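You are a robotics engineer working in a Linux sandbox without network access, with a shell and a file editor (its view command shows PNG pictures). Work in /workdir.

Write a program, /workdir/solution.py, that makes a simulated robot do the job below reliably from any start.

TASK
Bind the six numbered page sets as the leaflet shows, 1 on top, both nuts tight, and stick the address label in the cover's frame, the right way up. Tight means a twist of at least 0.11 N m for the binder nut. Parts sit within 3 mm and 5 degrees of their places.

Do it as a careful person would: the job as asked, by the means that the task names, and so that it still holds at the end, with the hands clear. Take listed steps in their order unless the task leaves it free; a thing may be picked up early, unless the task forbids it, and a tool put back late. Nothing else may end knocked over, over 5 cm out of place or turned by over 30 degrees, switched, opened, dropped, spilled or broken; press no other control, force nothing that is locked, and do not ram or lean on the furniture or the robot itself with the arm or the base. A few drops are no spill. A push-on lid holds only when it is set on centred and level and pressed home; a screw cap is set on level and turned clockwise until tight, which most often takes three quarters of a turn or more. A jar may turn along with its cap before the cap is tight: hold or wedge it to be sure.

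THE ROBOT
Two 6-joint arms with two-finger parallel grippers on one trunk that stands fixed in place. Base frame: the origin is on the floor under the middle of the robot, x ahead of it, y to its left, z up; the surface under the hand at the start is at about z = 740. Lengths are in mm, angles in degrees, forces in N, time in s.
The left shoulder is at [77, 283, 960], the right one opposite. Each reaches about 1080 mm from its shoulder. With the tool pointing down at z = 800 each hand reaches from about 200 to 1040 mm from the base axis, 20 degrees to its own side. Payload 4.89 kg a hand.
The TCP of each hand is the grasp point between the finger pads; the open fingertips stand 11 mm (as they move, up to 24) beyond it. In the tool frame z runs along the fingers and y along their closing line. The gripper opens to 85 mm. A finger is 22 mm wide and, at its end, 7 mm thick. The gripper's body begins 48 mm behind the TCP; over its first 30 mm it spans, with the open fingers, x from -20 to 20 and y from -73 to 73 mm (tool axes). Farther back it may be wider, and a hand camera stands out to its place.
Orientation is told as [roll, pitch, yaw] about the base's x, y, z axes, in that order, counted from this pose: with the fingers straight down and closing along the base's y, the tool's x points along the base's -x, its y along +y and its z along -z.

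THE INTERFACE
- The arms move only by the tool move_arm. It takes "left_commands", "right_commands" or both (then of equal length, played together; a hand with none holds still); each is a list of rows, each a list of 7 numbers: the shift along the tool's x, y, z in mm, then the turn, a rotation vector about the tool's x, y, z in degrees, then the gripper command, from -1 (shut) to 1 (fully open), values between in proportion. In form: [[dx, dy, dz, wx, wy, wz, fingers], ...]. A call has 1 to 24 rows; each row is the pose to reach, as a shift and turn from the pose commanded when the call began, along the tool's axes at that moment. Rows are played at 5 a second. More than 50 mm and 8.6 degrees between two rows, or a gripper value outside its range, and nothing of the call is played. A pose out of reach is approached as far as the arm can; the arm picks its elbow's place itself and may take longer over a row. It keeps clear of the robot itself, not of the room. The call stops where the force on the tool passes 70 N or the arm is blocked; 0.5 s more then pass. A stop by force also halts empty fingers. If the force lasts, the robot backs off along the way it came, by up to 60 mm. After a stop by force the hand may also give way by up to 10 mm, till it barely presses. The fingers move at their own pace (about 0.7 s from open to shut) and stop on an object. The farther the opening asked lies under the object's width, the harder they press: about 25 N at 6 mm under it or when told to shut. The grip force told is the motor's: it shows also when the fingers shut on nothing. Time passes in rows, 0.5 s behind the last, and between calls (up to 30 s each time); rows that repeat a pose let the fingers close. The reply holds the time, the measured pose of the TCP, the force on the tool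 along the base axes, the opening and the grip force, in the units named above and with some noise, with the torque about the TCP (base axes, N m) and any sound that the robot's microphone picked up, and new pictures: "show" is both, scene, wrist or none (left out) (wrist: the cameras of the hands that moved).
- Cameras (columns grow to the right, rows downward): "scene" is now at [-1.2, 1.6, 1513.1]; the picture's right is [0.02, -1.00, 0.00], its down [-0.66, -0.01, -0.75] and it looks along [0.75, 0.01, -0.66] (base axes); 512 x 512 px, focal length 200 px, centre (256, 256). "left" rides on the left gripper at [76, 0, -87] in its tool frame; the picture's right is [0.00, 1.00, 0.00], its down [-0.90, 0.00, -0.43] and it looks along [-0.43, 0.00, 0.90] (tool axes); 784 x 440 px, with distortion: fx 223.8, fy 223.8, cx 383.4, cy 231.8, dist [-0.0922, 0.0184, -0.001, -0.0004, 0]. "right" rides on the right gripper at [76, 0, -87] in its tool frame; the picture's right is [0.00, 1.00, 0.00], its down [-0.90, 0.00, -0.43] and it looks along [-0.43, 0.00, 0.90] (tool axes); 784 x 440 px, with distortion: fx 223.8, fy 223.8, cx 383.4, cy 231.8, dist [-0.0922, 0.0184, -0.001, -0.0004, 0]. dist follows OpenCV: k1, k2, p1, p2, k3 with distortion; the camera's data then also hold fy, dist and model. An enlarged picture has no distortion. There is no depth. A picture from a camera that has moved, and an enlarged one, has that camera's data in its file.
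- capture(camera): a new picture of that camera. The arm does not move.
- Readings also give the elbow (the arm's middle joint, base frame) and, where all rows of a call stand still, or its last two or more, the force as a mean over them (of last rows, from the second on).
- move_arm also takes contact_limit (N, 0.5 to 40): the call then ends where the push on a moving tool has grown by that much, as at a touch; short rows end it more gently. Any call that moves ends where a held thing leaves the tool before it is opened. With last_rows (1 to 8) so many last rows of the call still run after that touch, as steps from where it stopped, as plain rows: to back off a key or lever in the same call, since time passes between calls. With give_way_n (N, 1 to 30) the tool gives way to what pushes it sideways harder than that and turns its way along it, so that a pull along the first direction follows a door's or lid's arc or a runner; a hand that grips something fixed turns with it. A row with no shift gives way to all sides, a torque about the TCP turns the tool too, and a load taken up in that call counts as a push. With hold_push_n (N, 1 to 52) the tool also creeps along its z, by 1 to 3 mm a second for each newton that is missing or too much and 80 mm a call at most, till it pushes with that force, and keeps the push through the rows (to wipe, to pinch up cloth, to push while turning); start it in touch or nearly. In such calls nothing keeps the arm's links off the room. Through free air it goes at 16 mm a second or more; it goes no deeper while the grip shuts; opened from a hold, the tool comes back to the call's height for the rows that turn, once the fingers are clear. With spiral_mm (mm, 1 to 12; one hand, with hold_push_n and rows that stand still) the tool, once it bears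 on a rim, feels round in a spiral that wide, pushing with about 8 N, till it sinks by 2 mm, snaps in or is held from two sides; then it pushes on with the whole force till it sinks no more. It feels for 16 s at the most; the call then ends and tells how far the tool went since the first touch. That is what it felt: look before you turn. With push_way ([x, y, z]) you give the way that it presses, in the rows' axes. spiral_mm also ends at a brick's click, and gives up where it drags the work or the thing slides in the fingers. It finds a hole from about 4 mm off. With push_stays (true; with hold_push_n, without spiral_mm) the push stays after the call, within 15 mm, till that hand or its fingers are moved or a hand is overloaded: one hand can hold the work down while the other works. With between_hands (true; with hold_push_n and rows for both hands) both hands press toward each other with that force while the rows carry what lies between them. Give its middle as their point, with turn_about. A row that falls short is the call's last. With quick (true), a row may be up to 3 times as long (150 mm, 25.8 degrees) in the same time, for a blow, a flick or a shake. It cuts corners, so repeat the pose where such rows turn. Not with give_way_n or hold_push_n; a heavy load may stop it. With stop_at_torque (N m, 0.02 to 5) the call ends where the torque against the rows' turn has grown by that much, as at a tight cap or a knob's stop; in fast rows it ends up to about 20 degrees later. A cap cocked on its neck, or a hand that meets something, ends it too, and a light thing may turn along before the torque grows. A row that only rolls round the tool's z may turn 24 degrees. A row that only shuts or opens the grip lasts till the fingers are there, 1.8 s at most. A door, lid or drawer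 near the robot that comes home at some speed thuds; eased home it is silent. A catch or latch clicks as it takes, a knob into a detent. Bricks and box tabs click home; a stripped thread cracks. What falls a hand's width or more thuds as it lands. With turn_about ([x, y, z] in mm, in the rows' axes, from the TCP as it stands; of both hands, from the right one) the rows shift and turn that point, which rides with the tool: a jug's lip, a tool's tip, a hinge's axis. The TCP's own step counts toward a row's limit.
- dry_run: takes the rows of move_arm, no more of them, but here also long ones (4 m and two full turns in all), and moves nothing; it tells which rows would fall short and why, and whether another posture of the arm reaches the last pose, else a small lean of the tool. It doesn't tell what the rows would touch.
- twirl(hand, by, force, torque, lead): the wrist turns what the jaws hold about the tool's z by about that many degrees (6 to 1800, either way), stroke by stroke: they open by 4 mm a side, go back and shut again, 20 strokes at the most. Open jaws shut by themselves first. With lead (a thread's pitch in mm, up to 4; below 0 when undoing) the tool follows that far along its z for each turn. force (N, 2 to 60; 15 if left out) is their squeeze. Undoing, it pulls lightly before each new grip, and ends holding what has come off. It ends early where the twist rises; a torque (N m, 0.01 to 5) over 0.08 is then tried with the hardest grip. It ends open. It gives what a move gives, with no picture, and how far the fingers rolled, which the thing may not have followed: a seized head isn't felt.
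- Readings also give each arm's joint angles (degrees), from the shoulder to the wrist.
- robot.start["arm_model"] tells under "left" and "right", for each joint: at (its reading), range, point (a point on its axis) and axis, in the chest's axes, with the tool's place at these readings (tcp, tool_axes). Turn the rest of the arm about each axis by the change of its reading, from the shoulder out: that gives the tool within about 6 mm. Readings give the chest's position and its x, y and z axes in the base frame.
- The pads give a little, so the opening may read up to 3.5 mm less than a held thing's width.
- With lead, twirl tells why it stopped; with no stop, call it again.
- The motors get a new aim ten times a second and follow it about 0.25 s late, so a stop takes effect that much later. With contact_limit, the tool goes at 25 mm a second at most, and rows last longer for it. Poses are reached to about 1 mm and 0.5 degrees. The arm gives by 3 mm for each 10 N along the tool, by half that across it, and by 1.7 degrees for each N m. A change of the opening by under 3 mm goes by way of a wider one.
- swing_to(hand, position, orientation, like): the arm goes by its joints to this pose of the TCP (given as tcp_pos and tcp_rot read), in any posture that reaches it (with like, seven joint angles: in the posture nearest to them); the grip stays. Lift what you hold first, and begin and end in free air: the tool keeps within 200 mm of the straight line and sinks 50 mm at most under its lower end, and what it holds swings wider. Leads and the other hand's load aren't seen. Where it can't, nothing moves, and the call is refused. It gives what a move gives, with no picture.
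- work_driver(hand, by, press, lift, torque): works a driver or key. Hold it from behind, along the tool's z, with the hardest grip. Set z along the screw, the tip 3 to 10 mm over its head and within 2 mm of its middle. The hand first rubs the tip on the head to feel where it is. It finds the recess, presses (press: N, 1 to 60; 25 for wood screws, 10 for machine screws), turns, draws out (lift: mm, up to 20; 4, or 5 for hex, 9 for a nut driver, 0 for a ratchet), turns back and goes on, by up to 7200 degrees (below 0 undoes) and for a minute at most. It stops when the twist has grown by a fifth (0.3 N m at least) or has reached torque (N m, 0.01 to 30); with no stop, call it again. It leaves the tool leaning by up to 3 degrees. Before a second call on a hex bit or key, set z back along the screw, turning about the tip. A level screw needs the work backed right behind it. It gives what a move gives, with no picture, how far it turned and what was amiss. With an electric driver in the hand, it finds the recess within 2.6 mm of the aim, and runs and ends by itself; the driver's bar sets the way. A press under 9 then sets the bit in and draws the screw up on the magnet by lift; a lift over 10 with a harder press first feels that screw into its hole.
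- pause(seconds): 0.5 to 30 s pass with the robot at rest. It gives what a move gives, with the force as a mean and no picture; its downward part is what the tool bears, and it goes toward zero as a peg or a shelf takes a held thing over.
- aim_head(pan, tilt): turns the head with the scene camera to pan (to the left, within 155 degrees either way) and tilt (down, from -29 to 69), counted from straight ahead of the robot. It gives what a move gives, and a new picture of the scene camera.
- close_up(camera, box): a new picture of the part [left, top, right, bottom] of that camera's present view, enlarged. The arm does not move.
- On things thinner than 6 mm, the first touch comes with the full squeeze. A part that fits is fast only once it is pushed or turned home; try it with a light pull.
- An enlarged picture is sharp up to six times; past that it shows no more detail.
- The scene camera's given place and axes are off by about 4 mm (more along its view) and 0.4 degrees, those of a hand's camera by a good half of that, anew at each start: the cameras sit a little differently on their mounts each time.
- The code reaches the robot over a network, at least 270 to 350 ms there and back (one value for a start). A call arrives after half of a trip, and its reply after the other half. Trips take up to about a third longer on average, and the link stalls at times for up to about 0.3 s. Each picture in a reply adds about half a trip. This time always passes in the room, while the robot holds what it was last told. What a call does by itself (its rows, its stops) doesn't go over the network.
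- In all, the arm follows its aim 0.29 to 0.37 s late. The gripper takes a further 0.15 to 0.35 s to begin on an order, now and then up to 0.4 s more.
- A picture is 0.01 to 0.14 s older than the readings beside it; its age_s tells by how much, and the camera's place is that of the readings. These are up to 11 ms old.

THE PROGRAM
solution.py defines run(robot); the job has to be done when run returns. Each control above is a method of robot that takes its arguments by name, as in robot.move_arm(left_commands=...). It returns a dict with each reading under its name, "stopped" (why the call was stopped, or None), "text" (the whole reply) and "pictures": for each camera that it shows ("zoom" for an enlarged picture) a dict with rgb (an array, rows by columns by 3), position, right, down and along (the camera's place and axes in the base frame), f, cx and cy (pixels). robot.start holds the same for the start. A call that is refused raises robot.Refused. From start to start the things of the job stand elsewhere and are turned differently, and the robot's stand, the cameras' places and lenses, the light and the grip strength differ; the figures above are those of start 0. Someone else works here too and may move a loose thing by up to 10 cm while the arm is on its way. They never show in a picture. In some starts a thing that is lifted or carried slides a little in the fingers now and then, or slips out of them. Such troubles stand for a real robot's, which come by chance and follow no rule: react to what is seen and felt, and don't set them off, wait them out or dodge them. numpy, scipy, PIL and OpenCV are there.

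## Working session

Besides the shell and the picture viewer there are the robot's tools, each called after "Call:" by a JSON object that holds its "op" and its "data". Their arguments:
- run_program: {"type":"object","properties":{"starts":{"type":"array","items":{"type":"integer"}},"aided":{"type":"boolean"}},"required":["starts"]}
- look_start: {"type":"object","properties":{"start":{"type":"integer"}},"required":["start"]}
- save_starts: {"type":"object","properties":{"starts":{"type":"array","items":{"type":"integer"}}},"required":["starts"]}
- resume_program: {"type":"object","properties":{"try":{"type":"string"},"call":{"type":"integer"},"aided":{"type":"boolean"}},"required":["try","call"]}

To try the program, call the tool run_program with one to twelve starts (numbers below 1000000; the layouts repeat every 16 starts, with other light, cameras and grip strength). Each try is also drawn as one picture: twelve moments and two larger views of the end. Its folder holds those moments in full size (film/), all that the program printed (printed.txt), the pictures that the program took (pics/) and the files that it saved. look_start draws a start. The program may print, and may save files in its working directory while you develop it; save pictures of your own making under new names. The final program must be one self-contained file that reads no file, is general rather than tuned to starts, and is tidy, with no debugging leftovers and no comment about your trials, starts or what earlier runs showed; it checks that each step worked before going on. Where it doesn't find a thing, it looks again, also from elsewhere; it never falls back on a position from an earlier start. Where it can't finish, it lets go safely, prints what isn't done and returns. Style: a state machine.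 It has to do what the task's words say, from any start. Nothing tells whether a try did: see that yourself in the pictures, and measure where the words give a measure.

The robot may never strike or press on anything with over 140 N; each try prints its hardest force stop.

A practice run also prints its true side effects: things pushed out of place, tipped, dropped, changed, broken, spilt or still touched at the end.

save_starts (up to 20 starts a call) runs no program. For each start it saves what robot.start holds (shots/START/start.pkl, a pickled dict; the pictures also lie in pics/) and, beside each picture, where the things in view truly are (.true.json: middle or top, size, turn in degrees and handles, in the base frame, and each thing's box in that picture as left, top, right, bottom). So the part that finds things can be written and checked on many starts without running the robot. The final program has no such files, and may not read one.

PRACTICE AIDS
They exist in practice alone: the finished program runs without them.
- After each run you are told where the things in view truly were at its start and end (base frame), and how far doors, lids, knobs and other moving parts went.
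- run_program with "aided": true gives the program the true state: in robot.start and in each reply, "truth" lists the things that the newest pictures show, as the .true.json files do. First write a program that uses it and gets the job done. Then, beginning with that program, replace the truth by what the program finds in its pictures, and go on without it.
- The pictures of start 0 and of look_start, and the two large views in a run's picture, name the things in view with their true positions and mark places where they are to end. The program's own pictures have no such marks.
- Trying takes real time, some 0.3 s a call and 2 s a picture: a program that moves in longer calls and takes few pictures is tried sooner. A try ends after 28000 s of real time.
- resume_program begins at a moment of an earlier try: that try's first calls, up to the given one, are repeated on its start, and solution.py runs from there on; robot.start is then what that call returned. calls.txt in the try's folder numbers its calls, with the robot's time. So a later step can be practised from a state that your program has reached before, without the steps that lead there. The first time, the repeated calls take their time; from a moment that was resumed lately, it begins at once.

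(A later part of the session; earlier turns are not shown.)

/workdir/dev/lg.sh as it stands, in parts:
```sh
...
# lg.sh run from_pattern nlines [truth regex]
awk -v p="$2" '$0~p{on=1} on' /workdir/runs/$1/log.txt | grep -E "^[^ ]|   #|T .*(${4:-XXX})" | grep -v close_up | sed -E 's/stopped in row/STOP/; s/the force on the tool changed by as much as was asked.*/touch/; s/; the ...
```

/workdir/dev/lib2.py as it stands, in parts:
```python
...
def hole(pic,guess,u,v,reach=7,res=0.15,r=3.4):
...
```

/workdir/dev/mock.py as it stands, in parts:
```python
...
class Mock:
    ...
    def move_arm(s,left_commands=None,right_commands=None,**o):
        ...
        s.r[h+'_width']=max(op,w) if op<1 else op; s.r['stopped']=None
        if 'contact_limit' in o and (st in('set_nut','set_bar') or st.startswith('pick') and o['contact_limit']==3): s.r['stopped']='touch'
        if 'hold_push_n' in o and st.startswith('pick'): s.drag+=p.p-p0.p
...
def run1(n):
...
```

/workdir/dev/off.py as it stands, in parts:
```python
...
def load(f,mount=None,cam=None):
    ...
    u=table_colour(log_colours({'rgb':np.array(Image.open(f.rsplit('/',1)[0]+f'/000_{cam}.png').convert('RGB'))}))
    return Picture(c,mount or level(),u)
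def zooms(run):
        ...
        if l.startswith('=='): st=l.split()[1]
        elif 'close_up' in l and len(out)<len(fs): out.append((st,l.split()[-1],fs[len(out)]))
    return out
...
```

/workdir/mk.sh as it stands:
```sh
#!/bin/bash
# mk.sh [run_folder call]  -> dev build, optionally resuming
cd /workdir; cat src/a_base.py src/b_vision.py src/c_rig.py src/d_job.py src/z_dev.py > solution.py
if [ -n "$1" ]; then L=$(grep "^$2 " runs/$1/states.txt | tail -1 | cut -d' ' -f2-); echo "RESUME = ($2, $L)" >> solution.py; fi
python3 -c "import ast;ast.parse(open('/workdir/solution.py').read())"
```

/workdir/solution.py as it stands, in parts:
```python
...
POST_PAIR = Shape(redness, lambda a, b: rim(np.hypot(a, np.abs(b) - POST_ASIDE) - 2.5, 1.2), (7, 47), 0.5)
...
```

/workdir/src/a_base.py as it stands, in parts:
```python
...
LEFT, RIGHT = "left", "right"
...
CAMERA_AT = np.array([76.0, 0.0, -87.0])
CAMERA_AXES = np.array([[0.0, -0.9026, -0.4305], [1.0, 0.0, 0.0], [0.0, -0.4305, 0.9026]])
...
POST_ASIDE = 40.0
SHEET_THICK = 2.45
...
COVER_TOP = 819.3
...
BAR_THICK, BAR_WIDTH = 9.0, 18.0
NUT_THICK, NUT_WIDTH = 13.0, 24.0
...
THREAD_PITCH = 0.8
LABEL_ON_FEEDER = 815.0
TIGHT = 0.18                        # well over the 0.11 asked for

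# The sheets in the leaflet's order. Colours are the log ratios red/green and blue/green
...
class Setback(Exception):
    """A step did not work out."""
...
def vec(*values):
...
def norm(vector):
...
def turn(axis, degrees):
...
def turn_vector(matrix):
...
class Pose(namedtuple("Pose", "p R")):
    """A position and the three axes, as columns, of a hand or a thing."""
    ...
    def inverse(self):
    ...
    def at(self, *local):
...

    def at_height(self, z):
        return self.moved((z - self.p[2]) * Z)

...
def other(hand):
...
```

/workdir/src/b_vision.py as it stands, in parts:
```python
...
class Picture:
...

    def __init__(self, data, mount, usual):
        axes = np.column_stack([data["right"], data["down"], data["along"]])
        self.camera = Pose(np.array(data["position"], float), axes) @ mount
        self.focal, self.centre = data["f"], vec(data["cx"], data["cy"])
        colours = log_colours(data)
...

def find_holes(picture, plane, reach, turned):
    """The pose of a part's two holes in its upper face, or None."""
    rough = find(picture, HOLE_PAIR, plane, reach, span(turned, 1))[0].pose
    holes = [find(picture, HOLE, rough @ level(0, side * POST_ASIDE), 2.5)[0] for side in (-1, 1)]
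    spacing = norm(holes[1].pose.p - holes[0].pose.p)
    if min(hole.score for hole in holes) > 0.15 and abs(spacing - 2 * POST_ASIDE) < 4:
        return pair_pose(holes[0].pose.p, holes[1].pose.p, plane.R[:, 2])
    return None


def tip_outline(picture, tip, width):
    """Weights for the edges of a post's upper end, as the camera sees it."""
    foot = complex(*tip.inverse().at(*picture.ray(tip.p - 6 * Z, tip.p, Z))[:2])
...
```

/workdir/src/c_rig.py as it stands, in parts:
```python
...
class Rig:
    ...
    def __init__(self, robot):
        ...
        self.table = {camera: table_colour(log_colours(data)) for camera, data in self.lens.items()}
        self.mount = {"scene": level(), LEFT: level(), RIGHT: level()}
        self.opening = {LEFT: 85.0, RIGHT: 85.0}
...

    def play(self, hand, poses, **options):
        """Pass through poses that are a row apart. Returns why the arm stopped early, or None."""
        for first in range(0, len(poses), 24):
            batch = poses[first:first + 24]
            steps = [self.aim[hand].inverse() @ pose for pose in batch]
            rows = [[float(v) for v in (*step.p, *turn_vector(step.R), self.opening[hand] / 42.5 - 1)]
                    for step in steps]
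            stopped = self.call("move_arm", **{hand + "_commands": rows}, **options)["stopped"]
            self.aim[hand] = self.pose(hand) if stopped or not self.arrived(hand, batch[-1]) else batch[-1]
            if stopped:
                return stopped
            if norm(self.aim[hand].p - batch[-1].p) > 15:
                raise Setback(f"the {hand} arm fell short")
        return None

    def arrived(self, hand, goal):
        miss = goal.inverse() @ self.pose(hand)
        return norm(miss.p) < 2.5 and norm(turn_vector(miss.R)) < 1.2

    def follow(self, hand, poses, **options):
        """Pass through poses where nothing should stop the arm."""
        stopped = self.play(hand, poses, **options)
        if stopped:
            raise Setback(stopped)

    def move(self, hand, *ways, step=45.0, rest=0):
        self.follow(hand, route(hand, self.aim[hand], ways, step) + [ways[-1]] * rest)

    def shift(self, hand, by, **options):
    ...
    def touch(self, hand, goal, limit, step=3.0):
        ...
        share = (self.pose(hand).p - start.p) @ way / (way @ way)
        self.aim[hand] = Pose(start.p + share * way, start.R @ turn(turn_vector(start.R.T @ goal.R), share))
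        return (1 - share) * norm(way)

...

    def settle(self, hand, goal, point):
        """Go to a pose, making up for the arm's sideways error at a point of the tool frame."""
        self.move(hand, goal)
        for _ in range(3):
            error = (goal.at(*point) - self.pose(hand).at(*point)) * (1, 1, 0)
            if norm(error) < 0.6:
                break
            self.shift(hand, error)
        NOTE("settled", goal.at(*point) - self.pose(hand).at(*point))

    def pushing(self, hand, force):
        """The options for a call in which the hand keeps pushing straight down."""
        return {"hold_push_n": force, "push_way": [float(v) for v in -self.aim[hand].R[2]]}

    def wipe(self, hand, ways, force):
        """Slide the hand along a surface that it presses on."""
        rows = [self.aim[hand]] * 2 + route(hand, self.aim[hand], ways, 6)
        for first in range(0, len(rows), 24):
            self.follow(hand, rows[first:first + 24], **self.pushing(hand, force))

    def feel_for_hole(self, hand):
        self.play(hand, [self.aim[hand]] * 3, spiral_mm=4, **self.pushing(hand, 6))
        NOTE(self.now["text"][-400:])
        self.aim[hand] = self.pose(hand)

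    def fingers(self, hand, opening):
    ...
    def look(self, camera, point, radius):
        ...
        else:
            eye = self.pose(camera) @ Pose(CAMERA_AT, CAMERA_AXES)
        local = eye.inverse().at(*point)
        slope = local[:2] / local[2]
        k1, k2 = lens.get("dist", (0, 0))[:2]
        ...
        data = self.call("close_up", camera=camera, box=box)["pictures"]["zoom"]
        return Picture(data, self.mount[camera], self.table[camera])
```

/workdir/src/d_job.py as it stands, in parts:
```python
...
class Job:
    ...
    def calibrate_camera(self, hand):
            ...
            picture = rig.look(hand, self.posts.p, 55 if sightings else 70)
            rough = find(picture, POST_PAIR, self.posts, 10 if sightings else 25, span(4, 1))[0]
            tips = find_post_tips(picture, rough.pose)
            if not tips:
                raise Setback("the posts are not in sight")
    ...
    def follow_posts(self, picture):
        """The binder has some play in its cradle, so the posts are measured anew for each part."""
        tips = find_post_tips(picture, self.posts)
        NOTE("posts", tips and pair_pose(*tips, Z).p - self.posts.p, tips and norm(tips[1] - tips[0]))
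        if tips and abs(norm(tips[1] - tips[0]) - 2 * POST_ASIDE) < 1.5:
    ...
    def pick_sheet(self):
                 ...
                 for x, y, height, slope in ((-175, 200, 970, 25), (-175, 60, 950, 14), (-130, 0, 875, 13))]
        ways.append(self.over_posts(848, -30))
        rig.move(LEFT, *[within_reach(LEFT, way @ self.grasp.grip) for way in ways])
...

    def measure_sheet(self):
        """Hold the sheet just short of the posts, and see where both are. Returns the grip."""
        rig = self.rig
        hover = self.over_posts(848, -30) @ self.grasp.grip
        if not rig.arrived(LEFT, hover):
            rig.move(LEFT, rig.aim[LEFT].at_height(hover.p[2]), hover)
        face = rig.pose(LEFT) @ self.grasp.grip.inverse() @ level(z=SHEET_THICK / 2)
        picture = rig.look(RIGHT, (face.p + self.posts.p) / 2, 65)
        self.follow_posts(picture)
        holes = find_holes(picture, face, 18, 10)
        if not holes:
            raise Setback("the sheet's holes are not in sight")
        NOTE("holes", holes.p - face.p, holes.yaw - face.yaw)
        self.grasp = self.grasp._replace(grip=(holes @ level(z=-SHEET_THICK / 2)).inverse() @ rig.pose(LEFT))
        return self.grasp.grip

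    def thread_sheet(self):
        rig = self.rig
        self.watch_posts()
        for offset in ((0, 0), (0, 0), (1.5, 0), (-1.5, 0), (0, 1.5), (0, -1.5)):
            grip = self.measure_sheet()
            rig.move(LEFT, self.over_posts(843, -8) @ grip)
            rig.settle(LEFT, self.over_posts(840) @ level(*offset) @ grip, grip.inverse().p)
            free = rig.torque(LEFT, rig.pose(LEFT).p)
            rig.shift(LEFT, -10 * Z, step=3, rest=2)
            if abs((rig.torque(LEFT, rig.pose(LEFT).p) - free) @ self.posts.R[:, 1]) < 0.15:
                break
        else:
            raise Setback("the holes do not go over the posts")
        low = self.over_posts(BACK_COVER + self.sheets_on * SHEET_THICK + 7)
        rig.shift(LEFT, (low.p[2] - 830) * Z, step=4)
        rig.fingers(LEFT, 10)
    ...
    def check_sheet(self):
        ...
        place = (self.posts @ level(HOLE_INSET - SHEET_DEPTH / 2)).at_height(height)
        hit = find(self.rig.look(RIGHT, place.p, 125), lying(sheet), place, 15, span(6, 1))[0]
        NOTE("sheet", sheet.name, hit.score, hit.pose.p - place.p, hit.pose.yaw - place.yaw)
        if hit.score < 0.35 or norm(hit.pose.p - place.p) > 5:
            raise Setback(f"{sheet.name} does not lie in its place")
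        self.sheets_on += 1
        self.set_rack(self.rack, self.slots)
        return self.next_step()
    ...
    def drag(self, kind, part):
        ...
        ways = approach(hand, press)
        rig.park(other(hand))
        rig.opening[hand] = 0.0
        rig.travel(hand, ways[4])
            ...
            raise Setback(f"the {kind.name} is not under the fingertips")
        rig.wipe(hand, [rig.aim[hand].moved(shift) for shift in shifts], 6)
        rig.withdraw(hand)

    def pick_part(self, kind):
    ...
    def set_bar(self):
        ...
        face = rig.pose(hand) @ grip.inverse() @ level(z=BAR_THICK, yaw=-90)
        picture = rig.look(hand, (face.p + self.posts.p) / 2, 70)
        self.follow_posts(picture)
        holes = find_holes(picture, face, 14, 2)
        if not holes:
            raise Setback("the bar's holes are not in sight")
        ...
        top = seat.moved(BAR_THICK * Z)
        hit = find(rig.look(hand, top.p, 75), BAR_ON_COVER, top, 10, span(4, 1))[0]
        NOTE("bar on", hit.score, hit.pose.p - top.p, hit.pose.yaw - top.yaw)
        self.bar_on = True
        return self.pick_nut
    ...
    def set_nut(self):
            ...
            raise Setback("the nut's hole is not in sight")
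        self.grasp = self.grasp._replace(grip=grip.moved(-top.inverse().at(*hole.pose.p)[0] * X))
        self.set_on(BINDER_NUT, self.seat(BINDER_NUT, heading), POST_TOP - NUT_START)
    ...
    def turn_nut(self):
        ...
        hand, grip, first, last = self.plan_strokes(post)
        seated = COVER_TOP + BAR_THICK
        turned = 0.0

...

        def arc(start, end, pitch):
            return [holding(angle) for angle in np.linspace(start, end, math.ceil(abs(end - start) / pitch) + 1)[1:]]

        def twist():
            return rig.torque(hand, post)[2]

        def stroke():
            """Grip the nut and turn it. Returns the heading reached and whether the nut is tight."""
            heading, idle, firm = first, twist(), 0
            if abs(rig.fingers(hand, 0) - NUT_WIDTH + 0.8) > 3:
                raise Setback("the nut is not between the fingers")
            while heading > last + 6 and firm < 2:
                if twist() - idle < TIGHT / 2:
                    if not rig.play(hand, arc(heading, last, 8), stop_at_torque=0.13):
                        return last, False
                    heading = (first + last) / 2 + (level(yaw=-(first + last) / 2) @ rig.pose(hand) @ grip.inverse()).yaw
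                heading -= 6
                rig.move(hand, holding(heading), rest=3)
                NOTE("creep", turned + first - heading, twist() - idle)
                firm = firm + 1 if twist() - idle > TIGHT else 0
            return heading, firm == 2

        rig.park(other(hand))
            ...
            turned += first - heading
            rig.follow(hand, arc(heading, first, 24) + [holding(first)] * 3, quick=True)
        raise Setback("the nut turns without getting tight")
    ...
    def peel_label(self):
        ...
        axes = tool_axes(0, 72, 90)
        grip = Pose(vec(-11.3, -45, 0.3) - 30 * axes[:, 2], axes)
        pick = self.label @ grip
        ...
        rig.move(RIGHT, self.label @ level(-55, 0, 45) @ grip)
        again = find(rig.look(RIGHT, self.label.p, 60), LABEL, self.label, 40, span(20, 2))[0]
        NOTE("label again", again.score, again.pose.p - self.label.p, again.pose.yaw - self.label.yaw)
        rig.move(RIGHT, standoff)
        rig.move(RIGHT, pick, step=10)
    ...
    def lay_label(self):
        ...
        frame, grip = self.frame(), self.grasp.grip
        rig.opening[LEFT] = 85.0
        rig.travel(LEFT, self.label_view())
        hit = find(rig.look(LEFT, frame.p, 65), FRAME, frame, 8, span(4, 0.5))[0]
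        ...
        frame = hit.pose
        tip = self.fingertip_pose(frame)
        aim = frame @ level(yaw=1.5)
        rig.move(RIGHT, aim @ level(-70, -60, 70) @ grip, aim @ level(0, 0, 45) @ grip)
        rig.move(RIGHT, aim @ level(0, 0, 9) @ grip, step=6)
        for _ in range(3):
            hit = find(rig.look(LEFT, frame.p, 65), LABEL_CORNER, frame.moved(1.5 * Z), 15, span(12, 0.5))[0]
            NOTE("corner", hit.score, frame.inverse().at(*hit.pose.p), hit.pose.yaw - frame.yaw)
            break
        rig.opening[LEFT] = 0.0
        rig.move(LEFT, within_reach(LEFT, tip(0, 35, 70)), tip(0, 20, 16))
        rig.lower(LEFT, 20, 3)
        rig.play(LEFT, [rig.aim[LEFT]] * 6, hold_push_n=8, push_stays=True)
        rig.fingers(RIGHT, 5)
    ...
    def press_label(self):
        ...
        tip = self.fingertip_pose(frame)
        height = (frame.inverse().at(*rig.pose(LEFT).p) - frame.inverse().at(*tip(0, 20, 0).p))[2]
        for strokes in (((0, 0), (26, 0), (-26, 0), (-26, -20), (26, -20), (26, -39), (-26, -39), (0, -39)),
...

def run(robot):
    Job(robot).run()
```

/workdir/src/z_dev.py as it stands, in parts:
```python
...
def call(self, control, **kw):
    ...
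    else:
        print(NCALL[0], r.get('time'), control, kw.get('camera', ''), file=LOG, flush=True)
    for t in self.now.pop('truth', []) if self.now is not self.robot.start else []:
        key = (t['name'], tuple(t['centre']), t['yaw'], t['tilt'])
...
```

View /tmp/l.png

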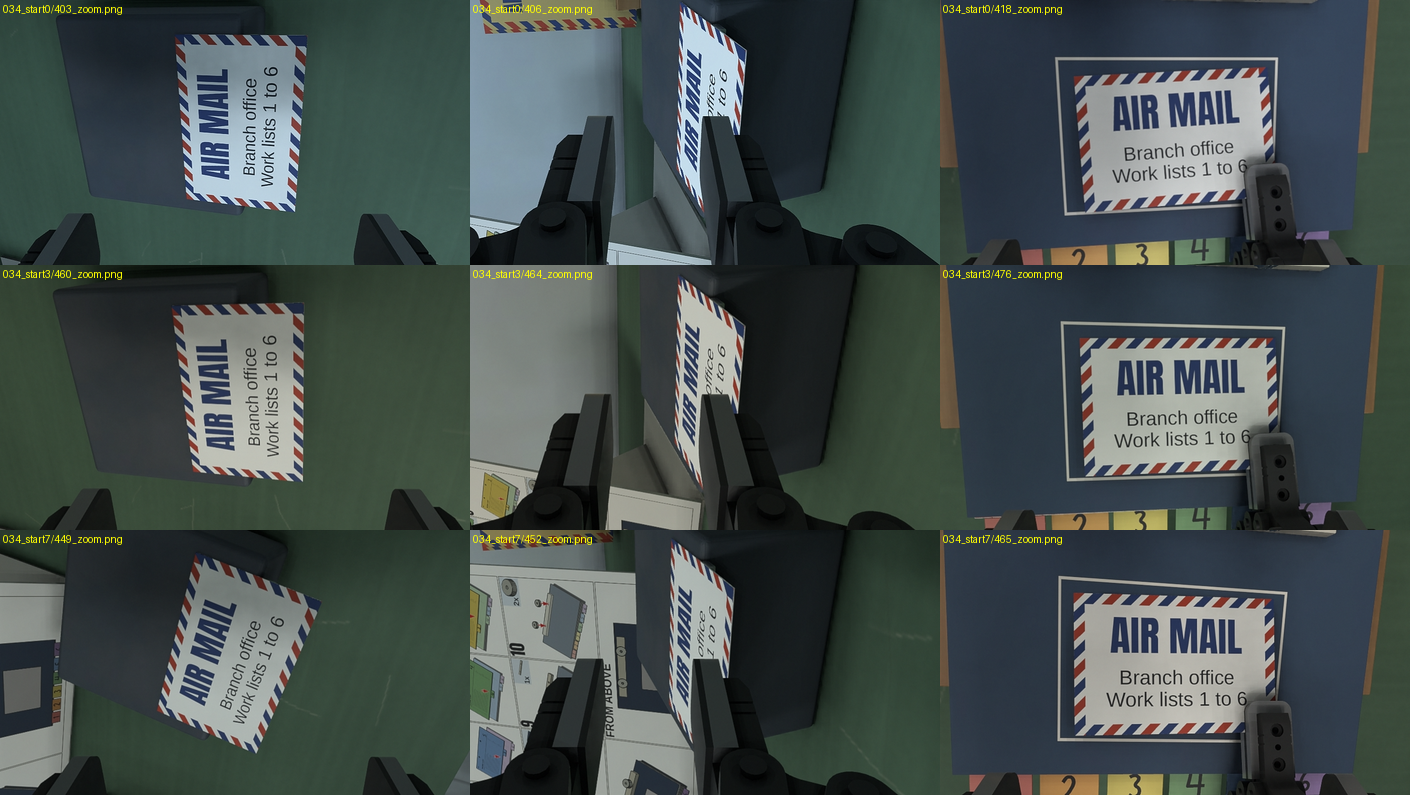

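```bash
cd /workdir; python3 - <<'EOF'
def sub(p,pairs):
    s=open(p).read()
    for a,b in pairs:
        if isinstance(a,tuple):
            i=s.index(a[0]); j=s.index(a[1],i); s=s[:i]+b+s[j:]
        else:
            assert s.count(a)==1,(p,a,s.count(a)); s=s.replace(a,b)
    open(p,'w').write(s)
open('dev/ed.py','w').write('''def sub(p,pairs):
    p='/workdir/src/'+p
    s=open(p).read()
    for a,b in pairs:
        if isinstance(a,tuple):
            assert s.count(a[0])==1,(p,a,s.count(a[0]))
            i=s.index(a[0]); j=s.index(a[1],i) if a[1] else len(s); s=s[:i]+b+s[j:]
        else:
            assert s.count(a)==1,(p,a,s.count(a)); s=s.replace(a,b)
    open(p,'w').write(s)
''')
sub('src/a_base.py',[("LABEL_ON_FEEDER = 815.0","LABEL_ON_FEEDER = 816.0"),
("TIGHT = 0.18                        # well over the 0.11 asked for\n","TIGHT = 0.125                       # a little over the 0.11 asked for\n"),
('''    def at_height(self, z):''','''    def toward(self, goal, share):
        return Pose(self.p + share * (goal.p - self.p), self.R @ turn(turn_vector(self.R.T @ goal.R), share))

    def at_height(self, z):''')])
sub('src/b_vision.py',[
('''    def __init__(self, data, mount, usual):
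        axes = np.column_stack([data["right"], data["down"], data["along"]])
        self.camera = Pose(np.array(data["position"], float), axes) @ mount
''','''    def __init__(self, data, camera, usual):
        self.camera = camera
'''),
(('def find_holes','def tip_outline'),'''def find_holes(picture, plane, reach, turned):
    """The pose of a part's two holes, or None. Their spacing tells how far away they are."""
    rough = find(picture, HOLE_PAIR, plane, reach, span(turned, 1))[0].pose
    holes = [find(picture, HOLE, rough @ level(0, side * POST_ASIDE), 3.5)[0] for side in (-1, 1)]
    scale = 2 * POST_ASIDE / norm(holes[1].pose.p - holes[0].pose.p)
    if min(hole.score for hole in holes) > 0.25 and abs(scale - 1) < 0.07:
        eye = picture.camera.p
        return pair_pose(*[eye + scale * (hole.pose.p - eye) for hole in holes], plane.R[:, 2])
    return None


'''),
])
sub('src/c_rig.py',[
(('    def play(self','    def follow(self'),'''    def play(self, hand, poses, **options):
        """Pass through poses that are a row apart. Returns why the arm stopped early, or None."""
        for first in range(0, len(poses), 24):
            batch = poses[first:first + 24]
            steps = [self.aim[hand].inverse() @ pose for pose in batch]
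            rows = [[float(v) for v in (*step.p, *turn_vector(step.R), self.opening[hand] / 42.5 - 1)]
                    for step in steps]
            stopped = self.call("move_arm", **{hand + "_commands": rows}, **options)["stopped"]
            if stopped or "hold_push_n" in options:
                self.aim[hand] = self.pose(hand)
            else:
                self.track(hand, batch[-1])
            if stopped:
                return stopped
            if norm(self.pose(hand).p - batch[-1].p) > 15:
                raise Setback(f"the {hand} arm fell short")
        return None

    def track(self, hand, goal):
        """Keep the commanded pose true to the measured one, unless a load bends the arm."""
        bent = norm(self.force(hand)) > 3.5
        self.aim[hand] = goal.toward(self.pose(hand), 0 if bent else 0.3 if self.arrived(hand, goal) else 1)

    def arrived(self, hand, goal):
        miss = goal.inverse() @ self.pose(hand)
        return norm(miss.p) < 2.5 and norm(turn_vector(miss.R)) < 1.2

'''),
('''        self.aim[hand] = Pose(start.p + share * way, start.R @ turn(turn_vector(start.R.T @ goal.R), share))
''','''        self.aim[hand] = start.toward(goal, share)
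'''),
(('    def settle(self','    def pushing'),'''    def settle(self, hand, goal, point):
        """Go to a pose in free air, making up for the arm's sideways error at a point of the tool frame."""
        if self.touch(hand, goal, 4, step=5) is not None:
            raise Setback("the part in hand met something")
        for _ in range(3):
            error = (goal.at(*point) - self.pose(hand).at(*point)) * (1, 1, 0)
            if norm(error) < 0.55 or norm(self.force(hand)) > 3.5:
                break
            self.shift(hand, error)
        NOTE("settled", goal.at(*point) - self.pose(hand).at(*point))

'''),
(('    def wipe(self','    def feel_for'),'''    def wipe(self, hand, ways, force):
        """Slide the hand along a surface that it presses on."""
        rows = [self.aim[hand]] * 3 + route(hand, self.aim[hand], ways, 6)
        for first in range(0, len(rows), 24):
            batch = [row.at_height(self.aim[hand].p[2]) for row in rows[first:first + 24]]
            self.follow(hand, batch, **self.pushing(hand, force))

'''),
('''        NOTE(self.now["text"][-400:])
        self.aim[hand] = self.pose(hand)
''','''        NOTE(self.now["text"][-400:])
'''),
('''        else:
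            eye = self.pose(camera) @ Pose(CAMERA_AT, CAMERA_AXES)
''','''        else:
            self.call("pause", seconds=0.5)
            eye = self.pose(camera) @ Pose(CAMERA_AT, CAMERA_AXES) @ self.mount[camera]
'''),
("return Picture(data, self.mount[camera], self.table[camera])","return Picture(data, eye, self.table[camera])"),
('''self.mount = {"scene": level(), LEFT: level(), RIGHT: level()}''','''self.mount = {LEFT: level(), RIGHT: level()}'''),
])
sub('src/d_job.py',[
('''            rough = find(picture, POST_PAIR, self.posts, 10 if sightings else 25, span(4, 1))[0]
            tips = find_post_tips(picture, rough.pose)
''','''            tips = find_post_tips(picture, self.posts, 12 if sightings else 25)
'''),
("tips = find_post_tips(picture, self.posts)\n","tips = find_post_tips(picture, self.posts, 6)\n"),
("ways.append(self.over_posts(848, -30))","ways.append(self.over_posts(852, -30))"),
(('    def measure_sheet','        low = self.over_posts'),'''    def measure_sheet(self):
        """Hold the sheet just short of the posts, and see where both are. Returns the grip."""
        rig = self.rig
        hover = self.over_posts(850, -30) @ self.grasp.grip
        if norm(hover.p - rig.pose(LEFT).p) > 8:
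            rig.move(LEFT, rig.aim[LEFT].at_height(hover.p[2]), hover, step=10)
        face = rig.pose(LEFT) @ self.grasp.grip.inverse() @ level(z=SHEET_THICK / 2)
        picture = rig.look(RIGHT, (face.p + self.posts.p) / 2, 65)
        self.follow_posts(picture)
        holes = find_holes(picture, face, 18, 10)
        if not holes:
            raise Setback("the sheet's holes are not in sight")
        NOTE("holes", holes.p - face.p, holes.yaw - face.yaw)
        self.grasp = self.grasp._replace(grip=(holes @ level(z=-SHEET_THICK / 2)).inverse() @ rig.pose(LEFT))
        return self.grasp.grip

    def thread_sheet(self):
        rig = self.rig
        self.watch_posts()
        for offset in ((0, 0), (0, 0), (-1.3, 0), (1.3, 0), (0, 1.3), (0, -1.3)):
            grip = self.measure_sheet()
            rig.move(LEFT, self.over_posts(844, -12) @ grip)
            rig.settle(LEFT, self.over_posts(840.5) @ level(*offset) @ grip, grip.inverse().p)
            free = rig.torque(LEFT, rig.pose(LEFT).p)
            rig.shift(LEFT, -14 * Z, step=3, rest=2)
            if abs((rig.torque(LEFT, rig.pose(LEFT).p) - free) @ self.posts.R[:, 1]) < 0.15:
                break
        else:
            raise Setback("the holes do not go over the posts")
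'''),
('''SHEET_THICK + 7)
        rig.shift(LEFT, (low.p[2] - 830) * Z, step=4)''','''SHEET_THICK + 2.5)
        rig.shift(LEFT, (low.p[2] - 826.5) * Z, step=4)'''),
('''        hit = find(self.rig.look(RIGHT, place.p, 125), lying(sheet), place, 15, span(6, 1))[0]
''','''        picture = self.rig.look(RIGHT, place.p, 125)
        hit = find(picture, lying(sheet), place, 15, span(6, 1))[0]
'''),
('''        self.sheets_on += 1
''','''        self.follow_posts(picture)
        self.sheets_on += 1
'''),
('''        picture = rig.look(hand, (face.p + self.posts.p) / 2, 70)
        self.follow_posts(picture)
        holes = find_holes(picture, face, 14, 2)
''','''        holes = find_holes(rig.look(hand, face.p, 55), face, 14, 2)
'''),
('''        hit = find(rig.look(hand, top.p, 75), BAR_ON_COVER, top, 10, span(4, 1))[0]
        NOTE("bar on", hit.score, hit.pose.p - top.p, hit.pose.yaw - top.yaw)
''','''        picture = rig.look(hand, top.p, 75)
        hit = find(picture, BAR_ON_COVER, top, 10, span(4, 1))[0]
        NOTE("bar on", hit.score, hit.pose.p - top.p, hit.pose.yaw - top.yaw)
        if hit.score < 0.5 or norm(hit.pose.p - top.p) > 6:
            raise Setback("the bar does not lie on the cover")
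        self.follow_posts(picture)
'''),
("grip.moved(-top.inverse().at(*hole.pose.p)[0] * X))","grip.moved(-top.inverse().at(*hole.pose.p)))"),
(('        def arc(start','        rig.park(other(hand))\n        rig.opening[hand] = BINDER_NUT'),'''        def arc(start, end, pitch):
            return [holding(angle) for angle in np.linspace(start, end, math.ceil(abs(end - start) / pitch) + 1)[1:]]

        def stroke():
            """Grip the nut and turn it, slowly once it resists. Returns the heading reached and whether it is tight."""
            if abs(rig.fingers(hand, 0) - NUT_WIDTH + 0.8) > 3:
                raise Setback("the nut is not between the fingers")
            heading, firm, slack = first, 0, 3
            while heading > last + 6 and firm < 4:
                if slack >= 3:
                    if not rig.play(hand, route(hand, rig.aim[hand], arc(heading, last, 8)), stop_at_torque=0.13):
                        return last, False
                    heading, slack = middle + (level(yaw=-middle) @ rig.pose(hand) @ grip.inverse()).yaw, 0
                heading -= 6
                rig.move(hand, holding(heading), rest=3)
                twist = rig.torque(hand, post)[2]
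                NOTE("creep", turned + first - heading, twist)
                firm += int(twist > TIGHT) + int(twist > 1.6 * TIGHT)
                slack = slack + 1 if twist < TIGHT / 2.5 else 0
            return heading, firm >= 4

'''),
('''        seated = COVER_TOP + BAR_THICK
''','''        middle, seated = (first + last) / 2, COVER_TOP + BAR_THICK
'''),
("rig.follow(hand, arc(heading, first, 24) + [holding(first)] * 3, quick=True)","rig.follow(hand, arc(heading, first, 22) + [holding(first)] * 3, quick=True)"),
("vec(-11.3, -45, 0.3)","vec(-11.3, -45, -0.7)"),
(('        again = find','        rig.move(RIGHT, standoff)'),'''        again = find(rig.look(RIGHT, self.label.p, 60), LABEL_EDGES, self.label, 10, span(4, 1))[0]
        NOTE("label again", again.score, again.pose.p - self.label.p, again.pose.yaw - self.label.yaw)
        if again.score < 0.35 or norm(again.pose.p - self.label.p) > 6:
            raise Setback("the feeder has been moved")
'''),
(('        tip = self.fingertip_pose(frame)\n        aim','        rig.opening[LEFT] = 0.0'),'''        tip = self.fingertip_pose(frame)
        wanted = frame @ level(-1.0, 1.2, 1.5)
        aim = frame @ level(-1.0 + TEST, 2.5 + TEST, 10, 0.5)
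        rig.move(RIGHT, aim @ level(-70, -60, 60) @ grip, aim @ level(z=36) @ grip)
        for _ in range(4):
            rig.move(RIGHT, aim @ grip, step=6)
            hit = find(rig.look(LEFT, frame.p, 65), LABEL_CORNER, wanted, 15, span(12, 0.5))[0]
            NOTE("corner", hit.score, frame.inverse().at(*hit.pose.p), hit.pose.yaw - frame.yaw)
            if norm(hit.pose.p - wanted.p) < 1.0 and abs(hit.pose.yaw - wanted.yaw) < 1.6:
                break
            aim = wanted @ hit.pose.inverse() @ aim
'''),
("rig.play(LEFT, [rig.aim[LEFT]] * 6, hold_push_n=8, push_stays=True)","rig.play(LEFT, [rig.aim[LEFT]] * 6, hold_push_n=6, push_stays=True)"),
(('        height = (frame.inverse()','        rig.opening[LEFT] = 85.0\n        rig.move(LEFT, self.label_view())'),'''        for aside in (20, 0, -20, -39, 39):
            rig.move(LEFT, rig.aim[LEFT].moved(8 * Z), tip(-24, aside, 8), tip(-24, aside, 1), step=15)
            rig.wipe(LEFT, [tip(27, aside, 0)], 6)
        rig.move(LEFT, rig.aim[LEFT].moved(15 * Z), within_reach(LEFT, tip(0, 35, 70)))
'''),
("def run(robot):","TEST = 2.5\n\n\ndef run(robot):"),
])
sub('dev/off.py',[("return Picture(c,mount or level(),u)","return Picture(c,Pose(vec(*c['position']),np.column_stack([c['right'],c['down'],c['along']]))@(mount or level()),u)")])
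sub('src/z_dev.py',[("""    else:
        print(NCALL[0], r.get('time'), control, kw.get('camera', ''), file=LOG, flush=True)""","""    else:
        print(NCALL[0], r.get('time'), control, kw.get('camera', ''), *([r[kw['camera'] + k] for k in ('_tcp_pos', '_tcp_rot')] if kw.get('camera', 'scene') != 'scene' else []), file=LOG, flush=True)""")])
sub('dev/off.py',[("out.append((st,l.split()[-1],fs[len(out)]))","out.append((st,l.split()[3],fs[len(out)]))")])
EOF
sed -i 's/grep -v close_up/grep -vE "close_up|pause"/' dev/lg.sh
./mk.sh; cd dev; timeout 500 python3 mock.py 0 7 2>&1 | tail -5
```

```text
set_bar: the part in hand met something
set_bar: the part in hand met something
set_bar: the part in hand met something
Not done: clamp bar, nut, nut, label
7 [-35.  61.   0.] t 337 calls 133 looks 34 cpu 9 {('thread_sheet', 'wrist1'): 14, ('finish', 'posts'): -28, ('finish', 'stack'): -36, ('finish', 'cradle'): -41}
```

```bash
cd /workdir/dev; sed -i "s/(st in('set_nut','set_bar') or/(st in('set_nut','set_bar') and p0.p[2]-p.p[2]>9 or/" mock.py; (timeout 500 python3 mock.py 0 1 3 2>&1 | tail -8) & (timeout 500 python3 mock.py 7 10 14 2>&1 | tail -8); wait
```

```text
The binder is bound and labelled.
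7 [-35.  61.   0.] t 673 calls 262 looks 50 cpu 13 {('thread_sheet', 'wrist1'): 14, ('peel_label', 'wrist1'): 24, ('peel_label', 'feeder'): 5, ('lay_label', 'HANDS'): 15}
The binder is bound and labelled.
10 [   0. -351.    0.] t 642 calls 246 looks 50 cpu 12 {('thread_sheet', 'wrist1'): 16, ('peel_label', 'feeder'): 5, ('lay_label', 'HANDS'): 10}
The binder is bound and labelled.
14 [0. 0. 0.] t 625 calls 250 looks 48 cpu 7 {('thread_sheet', 'wrist1'): 14, ('peel_label', 'feeder'): 5, ('lay_label', 'HANDS'): 12}
The binder is bound and labelled.
0 [-35. -61.  -0.] t 637 calls 246 looks 50 cpu 12 {('thread_sheet', 'wrist1'): 14, ('peel_label', 'wrist1'): 25, ('peel_label', 'feeder'): 5, ('lay_label', 'HANDS'): 13}
The binder is bound and labelled.
1 [-138. -197.   -0.] t 712 calls 274 looks 52 cpu 16 {('thread_sheet', 'wrist1'): 14, ('pick_bar', 'feeder'): -12, ('peel_label', 'wrist1'): 27, ('peel_label', 'feeder'): 5, ('lay_label', 'HANDS'): 17}
The binder is bound and labelled.
3 [0. 0. 0.] t 619 calls 239 looks 48 cpu 7 {('thread_sheet', 'wrist1'): 14, ('peel_label', 'wrist1'): 25, ('peel_label', 'feeder'): 5, ('lay_label', 'HANDS'): 13}
```

```bash
cd /workdir/dev; cat > t29.py <<'EOF'
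import mock
from mock import *
f=Mock.flag
def flag(s,kind,v):
    if kind=='feeder' and v<0: print([x.function for x in insp.stack(0)][1:9],round(v),s.job.rig.pose(RIGHT).p,s.job.rig.aim[RIGHT].R[:,2].round(2).tolist())
    f(s,kind,v)
Mock.flag=flag
mock.NOTE=lambda *a: print(*a) if a[0]=='drag' else None
run1(1)
EOF
timeout 300 python3 t29.py | cut -c1-220 | head -20
```

```text
drag right [1014.   -9.  771.] [[   0.    0.    0.]
 [   0. -128.    0.]
 [  12. -197.    0.]]
['move_arm', 'call', 'play', 'follow', 'move', 'withdraw', 'drag', 'pick_part'] -3 [1026. -206.  766.] [0.46, 0.52, -0.72]
['move_arm', 'call', 'play', 'follow', 'move', 'withdraw', 'drag', 'pick_part'] -12 [1026. -206.  766.] [0.46, 0.52, -0.72]
['move_arm', 'call', 'play', 'follow', 'move', 'withdraw', 'drag', 'pick_part'] -1 [1026. -206.  766.] [0.46, 0.52, -0.72]
drag right [1012. -139.  773.] [[   0.    0.    0.]
 [   0.    0.    0.]
 [-150.    0.    0.]]
The binder is bound and labelled.
1 [-138. -197.   -0.] t 712 calls 274 looks 52 cpu 18 {('thread_sheet', 'wrist1'): 14, ('pick_bar', 'feeder'): -12, ('peel_label', 'wrist1'): 27, ('peel_label', 'feeder'): 5, ('lay_label', 'HANDS'): 17}
```

```bash
cd /workdir/dev; python3 - <<'EOF'
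from ed import sub
sub('d_job.py',[('''for shift in shifts], 6)
        rig.withdraw(hand)
''','''for shift in shifts], 6)
        rig.move(hand, within_reach(hand, rig.aim[hand].moved(40 * Z)))
''')])
EOF
timeout 300 python3 t29.py | cut -c1-220 | tail -4; cd ..; ./mk.sh
```

```text
 [   0.    0.    0.]
 [-150.    0.    0.]]
The binder is bound and labelled.
1 [-138. -197.    0.] t 707 calls 272 looks 52 cpu 16 {('thread_sheet', 'wrist1'): 14, ('peel_label', 'wrist1'): 27, ('peel_label', 'feeder'): 5, ('lay_label', 'HANDS'): 17}
```

Call:
{"op": "run_program", "data": {"starts": [1,10,14,3,5,12], "aided": true}}

```text
start 1: the program ran to its end; ended at 1026 s after 465 calls; force stops 0; side effects: none; picture: runs/035_start1/film.png
truly, at the start (base frame, mm): red page set middle [805.0, 390.0, 839.0], turned -90.0 degrees; orange page set middle [907.0, 390.0, 851.0], turned -90.0 degrees; yellow page set middle [737.0, 390.0, 831.0], turned -90.0 degrees; green page set middle [873.0, 390.0, 847.0], turned -90.0 degrees; blue page set middle [771.0, 390.0, 835.0], turned -90.0 degrees; purple page set middle [839.0, 390.0, 843.0], turned -90.0 degrees; front cover middle [941.0, 390.0, 846.0], turned -90.0 degrees; address label middle [835.0, -320.0, 815.0], turned -69.0 degrees; clamp bar middle [1001.0, 58.0, 744.0], turned 109.0 degrees; binder nut middle [751.0, -170.0, 746.0], turned -49.0 degrees; binder nut middle [740.0, -15.0, 746.0], turned -126.0 degrees
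truly, at the end (base frame, mm): red page set middle [852.0, 100.0, 816.0], turned -91.0 degrees; orange page set middle [852.0, 101.0, 814.0], turned -91.0 degrees; yellow page set middle [851.0, 100.0, 811.0], turned -91.0 degrees; green page set middle [851.0, 100.0, 809.0], turned -91.0 degrees; blue page set middle [851.0, 100.0, 807.0], turned -91.0 degrees; purple page set middle [851.0, 100.0, 804.0], turned -91.0 degrees; front cover middle [861.0, 100.0, 818.0], turned -91.0 degrees; address label middle [845.0, 100.0, 819.0], turned -91.0 degrees; clamp bar middle [922.0, 99.0, 824.0], turned 89.0 degrees; binder nut middle [922.0, 59.0, 835.0], turned -85.0 degrees; binder nut middle [923.0, 139.0, 834.0], turned 128.0 degrees
The binder is bound and labelled.

start 10: the program ran to its end; ended at 943 s after 431 calls; force stops 0; side effects: none; picture: runs/035_start10/film.png
truly, at the start (base frame, mm): red page set middle [755.0, 90.0, 839.0], turned -90.0 degrees; orange page set middle [857.0, 90.0, 851.0], turned -90.0 degrees; yellow page set middle [687.0, 90.0, 831.0], turned -90.0 degrees; green page set middle [823.0, 90.0, 847.0], turned -90.0 degrees; blue page set middle [721.0, 90.0, 835.0], turned -90.0 degrees; purple page set middle [789.0, 90.0, 843.0], turned -90.0 degrees; front cover middle [891.0, 90.0, 846.0], turned -90.0 degrees; address label middle [743.0, -595.0, 815.0], turned -75.0 degrees; clamp bar middle [931.0, -78.0, 744.0], turned 104.0 degrees; binder nut middle [843.0, -450.0, 746.0], turned -95.0 degrees; binder nut middle [765.0, -377.0, 746.0], turned 75.0 degrees; post binder middle [810.0, -200.0, 818.0], turned -90.0 degrees
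truly, at the end (base frame, mm): red page set middle [799.0, -200.0, 816.0], turned -92.0 degrees; orange page set middle [799.0, -200.0, 814.0], turned -92.0 degrees; yellow page set middle [800.0, -200.0, 811.0], turned -92.0 degrees; green page set middle [800.0, -200.0, 809.0], turned -92.0 degrees; blue page set middle [800.0, -200.0, 807.0], turned -91.0 degrees; purple page set middle [800.0, -200.0, 804.0], turned -91.0 degrees; front cover middle [808.0, -200.0, 818.0], turned -92.0 degrees; address label middle [792.0, -200.0, 819.0], turned -92.0 degrees; clamp bar middle [870.0, -201.0, 824.0], turned 89.0 degrees; binder nut middle [871.0, -162.0, 834.0], turned -165.0 degrees; binder nut middle [869.0, -241.0, 834.0], turned 12.0 degrees
The binder is bound and labelled.

start 14: the program ran to its end; ended at 993 s after 456 calls; force stops 0; side effects: none; picture: runs/035_start14/film.png
truly, at the start (base frame, mm): red page set middle [805.0, 190.0, 839.0], turned -90.0 degrees; orange page set middle [907.0, 190.0, 851.0], turned -90.0 degrees; yellow page set middle [737.0, 190.0, 831.0], turned -90.0 degrees; green page set middle [873.0, 190.0, 847.0], turned -90.0 degrees; blue page set middle [771.0, 190.0, 835.0], turned -90.0 degrees; purple page set middle [839.0, 190.0, 843.0], turned -90.0 degrees; front cover middle [941.0, 190.0, 846.0], turned -90.0 degrees; address label middle [724.0, -498.0, 815.0], turned -78.0 degrees; clamp bar middle [945.0, -340.0, 744.0], turned 67.0 degrees; binder nut middle [702.0, -345.0, 746.0], turned 89.0 degrees; binder nut middle [807.0, -263.0, 746.0], turned -93.0 degrees; post binder middle [860.0, -100.0, 818.0], turned -90.0 degrees
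truly, at the end (base frame, mm): red page set middle [852.0, -100.0, 816.0], turned -90.0 degrees; orange page set middle [852.0, -100.0, 814.0], turned -90.0 degrees; yellow page set middle [852.0, -101.0, 811.0], turned -90.0 degrees; green page set middle [853.0, -100.0, 809.0], turned -90.0 degrees; blue page set middle [852.0, -102.0, 807.0], turned -90.0 degrees; purple page set middle [852.0, -102.0, 804.0], turned -90.0 degrees; front cover middle [860.0, -101.0, 818.0], turned -90.0 degrees; address label middle [843.0, -101.0, 819.0], turned -91.0 degrees; clamp bar middle [922.0, -101.0, 824.0], turned 90.0 degrees; binder nut middle [923.0, -61.0, 835.0], turned 22.0 degrees; binder nut middle [923.0, -141.0, 835.0], turned -169.0 degrees
calibrate: the posts are not in sight
pick_sheet: stopped in row 7 (left hand): the held thing left the tool; the commanded pose is now the measured one
The part has slipped out of the fingers.
The binder is bound and labelled.

start 3: the program ran to its end; ended at 779 s after 373 calls; force stops 0; side effects: none; picture: runs/035_start3/film.png
truly, at the start (base frame, mm): red page set middle [755.0, 290.0, 839.0], turned -90.0 degrees; orange page set middle [857.0, 290.0, 851.0], turned -90.0 degrees; yellow page set middle [687.0, 290.0, 831.0], turned -90.0 degrees; green page set middle [823.0, 290.0, 847.0], turned -90.0 degrees; blue page set middle [721.0, 290.0, 835.0], turned -90.0 degrees; purple page set middle [789.0, 290.0, 843.0], turned -90.0 degrees; front cover middle [891.0, 290.0, 846.0], turned -90.0 degrees; address label middle [869.0, -389.0, 815.0], turned -84.0 degrees; clamp bar middle [921.0, -261.0, 744.0], turned -22.0 degrees; binder nut middle [721.0, -178.0, 746.0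], turned 172.0 degrees; binder nut middle [788.0, -243.0, 746.0], turned 129.0 degrees; post binder middle [810.0, 0.0, 818.0], turned -90.0 degrees
truly, at the end (base frame, mm): red page set middle [800.0, 1.0, 816.0], turned -91.0 degrees; orange page set middle [801.0, 1.0, 814.0], turned -91.0 degrees; yellow page set middle [801.0, 1.0, 811.0], turned -91.0 degrees; green page set middle [801.0, 1.0, 809.0], turned -91.0 degrees; blue page set middle [800.0, 0.0, 807.0], turned -91.0 degrees; purple page set middle [800.0, 0.0, 804.0], turned -91.0 degrees; front cover middle [810.0, 1.0, 818.0], turned -91.0 degrees; address label middle [869.0, -389.0, 815.0], turned -84.0 degrees; clamp bar middle [871.0, 0.0, 824.0], turned 89.0 degrees; binder nut middle [729.0, -81.0, 746.0], turned 173.0 degrees; binder nut middle [871.0, -40.0, 835.0], turned 77.0 degrees
pick_nut: the nut is not between the fingers
pick_nut: the nut is not to be found
pick_nut: the nut is not to be found
pick_nut: the nut is not to be found
Not done: nut, label

start 5: the program ran to its end; ended at 1050 s after 477 calls; force stops 0; side effects: none; picture: runs/035_start5/film.png
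truly, at the start (base frame, mm): red page set middle [755.0, 290.0, 839.0], turned -90.0 degrees; orange page set middle [857.0, 290.0, 851.0], turned -90.0 degrees; yellow page set middle [687.0, 290.0, 831.0], turned -90.0 degrees; green page set middle [823.0, 290.0, 847.0], turned -90.0 degrees; blue page set middle [721.0, 290.0, 835.0], turned -90.0 degrees; purple page set middle [789.0, 290.0, 843.0], turned -90.0 degrees; front cover middle [891.0, 290.0, 846.0], turned -90.0 degrees; address label middle [889.0, -350.0, 815.0], turned -112.0 degrees; clamp bar middle [840.0, -222.0, 744.0], turned -5.0 degrees; binder nut middle [714.0, -103.0, 746.0], turned -109.0 degrees; binder nut middle [653.0, -236.0, 746.0], turned 125.0 degrees; post binder middle [810.0, 0.0, 818.0], turned -90.0 degrees
truly, at the end (base frame, mm): red page set middle [803.0, 0.0, 816.0], turned -90.0 degrees; orange page set middle [803.0, 0.0, 814.0], turned -90.0 degrees; yellow page set middle [803.0, 0.0, 811.0], turned -90.0 degrees; green page set middle [803.0, 0.0, 809.0], turned -90.0 degrees; blue page set middle [803.0, 1.0, 807.0], turned -90.0 degrees; purple page set middle [803.0, 1.0, 804.0], turned -90.0 degrees; front cover middle [812.0, 1.0, 818.0], turned -90.0 degrees; address label middle [796.0, 0.0, 819.0], turned -91.0 degrees; clamp bar middle [874.0, 1.0, 824.0], turned 90.0 degrees; binder nut middle [874.0, 41.0, 834.0], turned 82.0 degrees; binder nut middle [873.0, -39.0, 835.0], turned 79.0 degrees
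pick_sheet: stopped in row 7 (left hand): the held thing left the tool; the commanded pose is now the measured one
The part has slipped out of the fingers.
set_nut: stopped in row 1 (right hand): the held thing left the tool; the commanded pose is now the measured one
The part has slipped out of the fingers.
peel_label: stopped in row 5 (right hand): the arm was blocked (forearm on something outside); the commanded pose is now the measured one
peel_label: stopped in row 5 (right hand): the arm was blocked; the commanded pose is now the measured one
peel_label: stopped in row 5 (right hand): the arm was blocked; the commanded pose is now the measured one
The binder is bound and labelled.

start 12: the program ran to its end; ended at 976 s after 433 calls; force stops 0; side effects: pb label is still touched; picture: runs/035_start12/film.png
truly, at the start (base frame, mm): red page set middle [755.0, 340.0, 839.0], turned -90.0 degrees; orange page set middle [857.0, 340.0, 851.0], turned -90.0 degrees; yellow page set middle [687.0, 340.0, 831.0], turned -90.0 degrees; green page set middle [823.0, 340.0, 847.0], turned -90.0 degrees; blue page set middle [721.0, 340.0, 835.0], turned -90.0 degrees; purple page set middle [789.0, 340.0, 843.0], turned -90.0 degrees; front cover middle [891.0, 340.0, 846.0], turned -90.0 degrees; address label middle [876.0, -253.0, 815.0], turned -89.0 degrees; clamp bar middle [752.0, -115.0, 744.0], turned 1.0 degrees; binder nut middle [832.0, -223.0, 746.0], turned 29.0 degrees; binder nut middle [715.0, -287.0, 746.0], turned 124.0 degrees; post binder middle [810.0, 50.0, 818.0], turned -90.0 degrees
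truly, at the end (base frame, mm): red page set middle [798.0, 51.0, 816.0], turned -91.0 degrees; orange page set middle [797.0, 52.0, 814.0], turned -91.0 degrees; yellow page set middle [797.0, 51.0, 811.0], turned -91.0 degrees; green page set middle [798.0, 51.0, 809.0], turned -91.0 degrees; blue page set middle [797.0, 52.0, 807.0], turned -90.0 degrees; purple page set middle [798.0, 51.0, 804.0], turned -90.0 degrees; front cover middle [806.0, 52.0, 818.0], turned -91.0 degrees; address label middle [571.0, -365.0, 1172.0], turned -91.0 degrees; clamp bar middle [868.0, 51.0, 824.0], turned 89.0 degrees; binder nut middle [868.0, 11.0, 835.0], turned -11.0 degrees; binder nut middle [869.0, 91.0, 835.0], turned 82.0 degrees
peel_label: the label does not come off
peel_label: the label is not where it was
peel_label: the label is not where it was
peel_label: the label is not where it was
Not done: label
```

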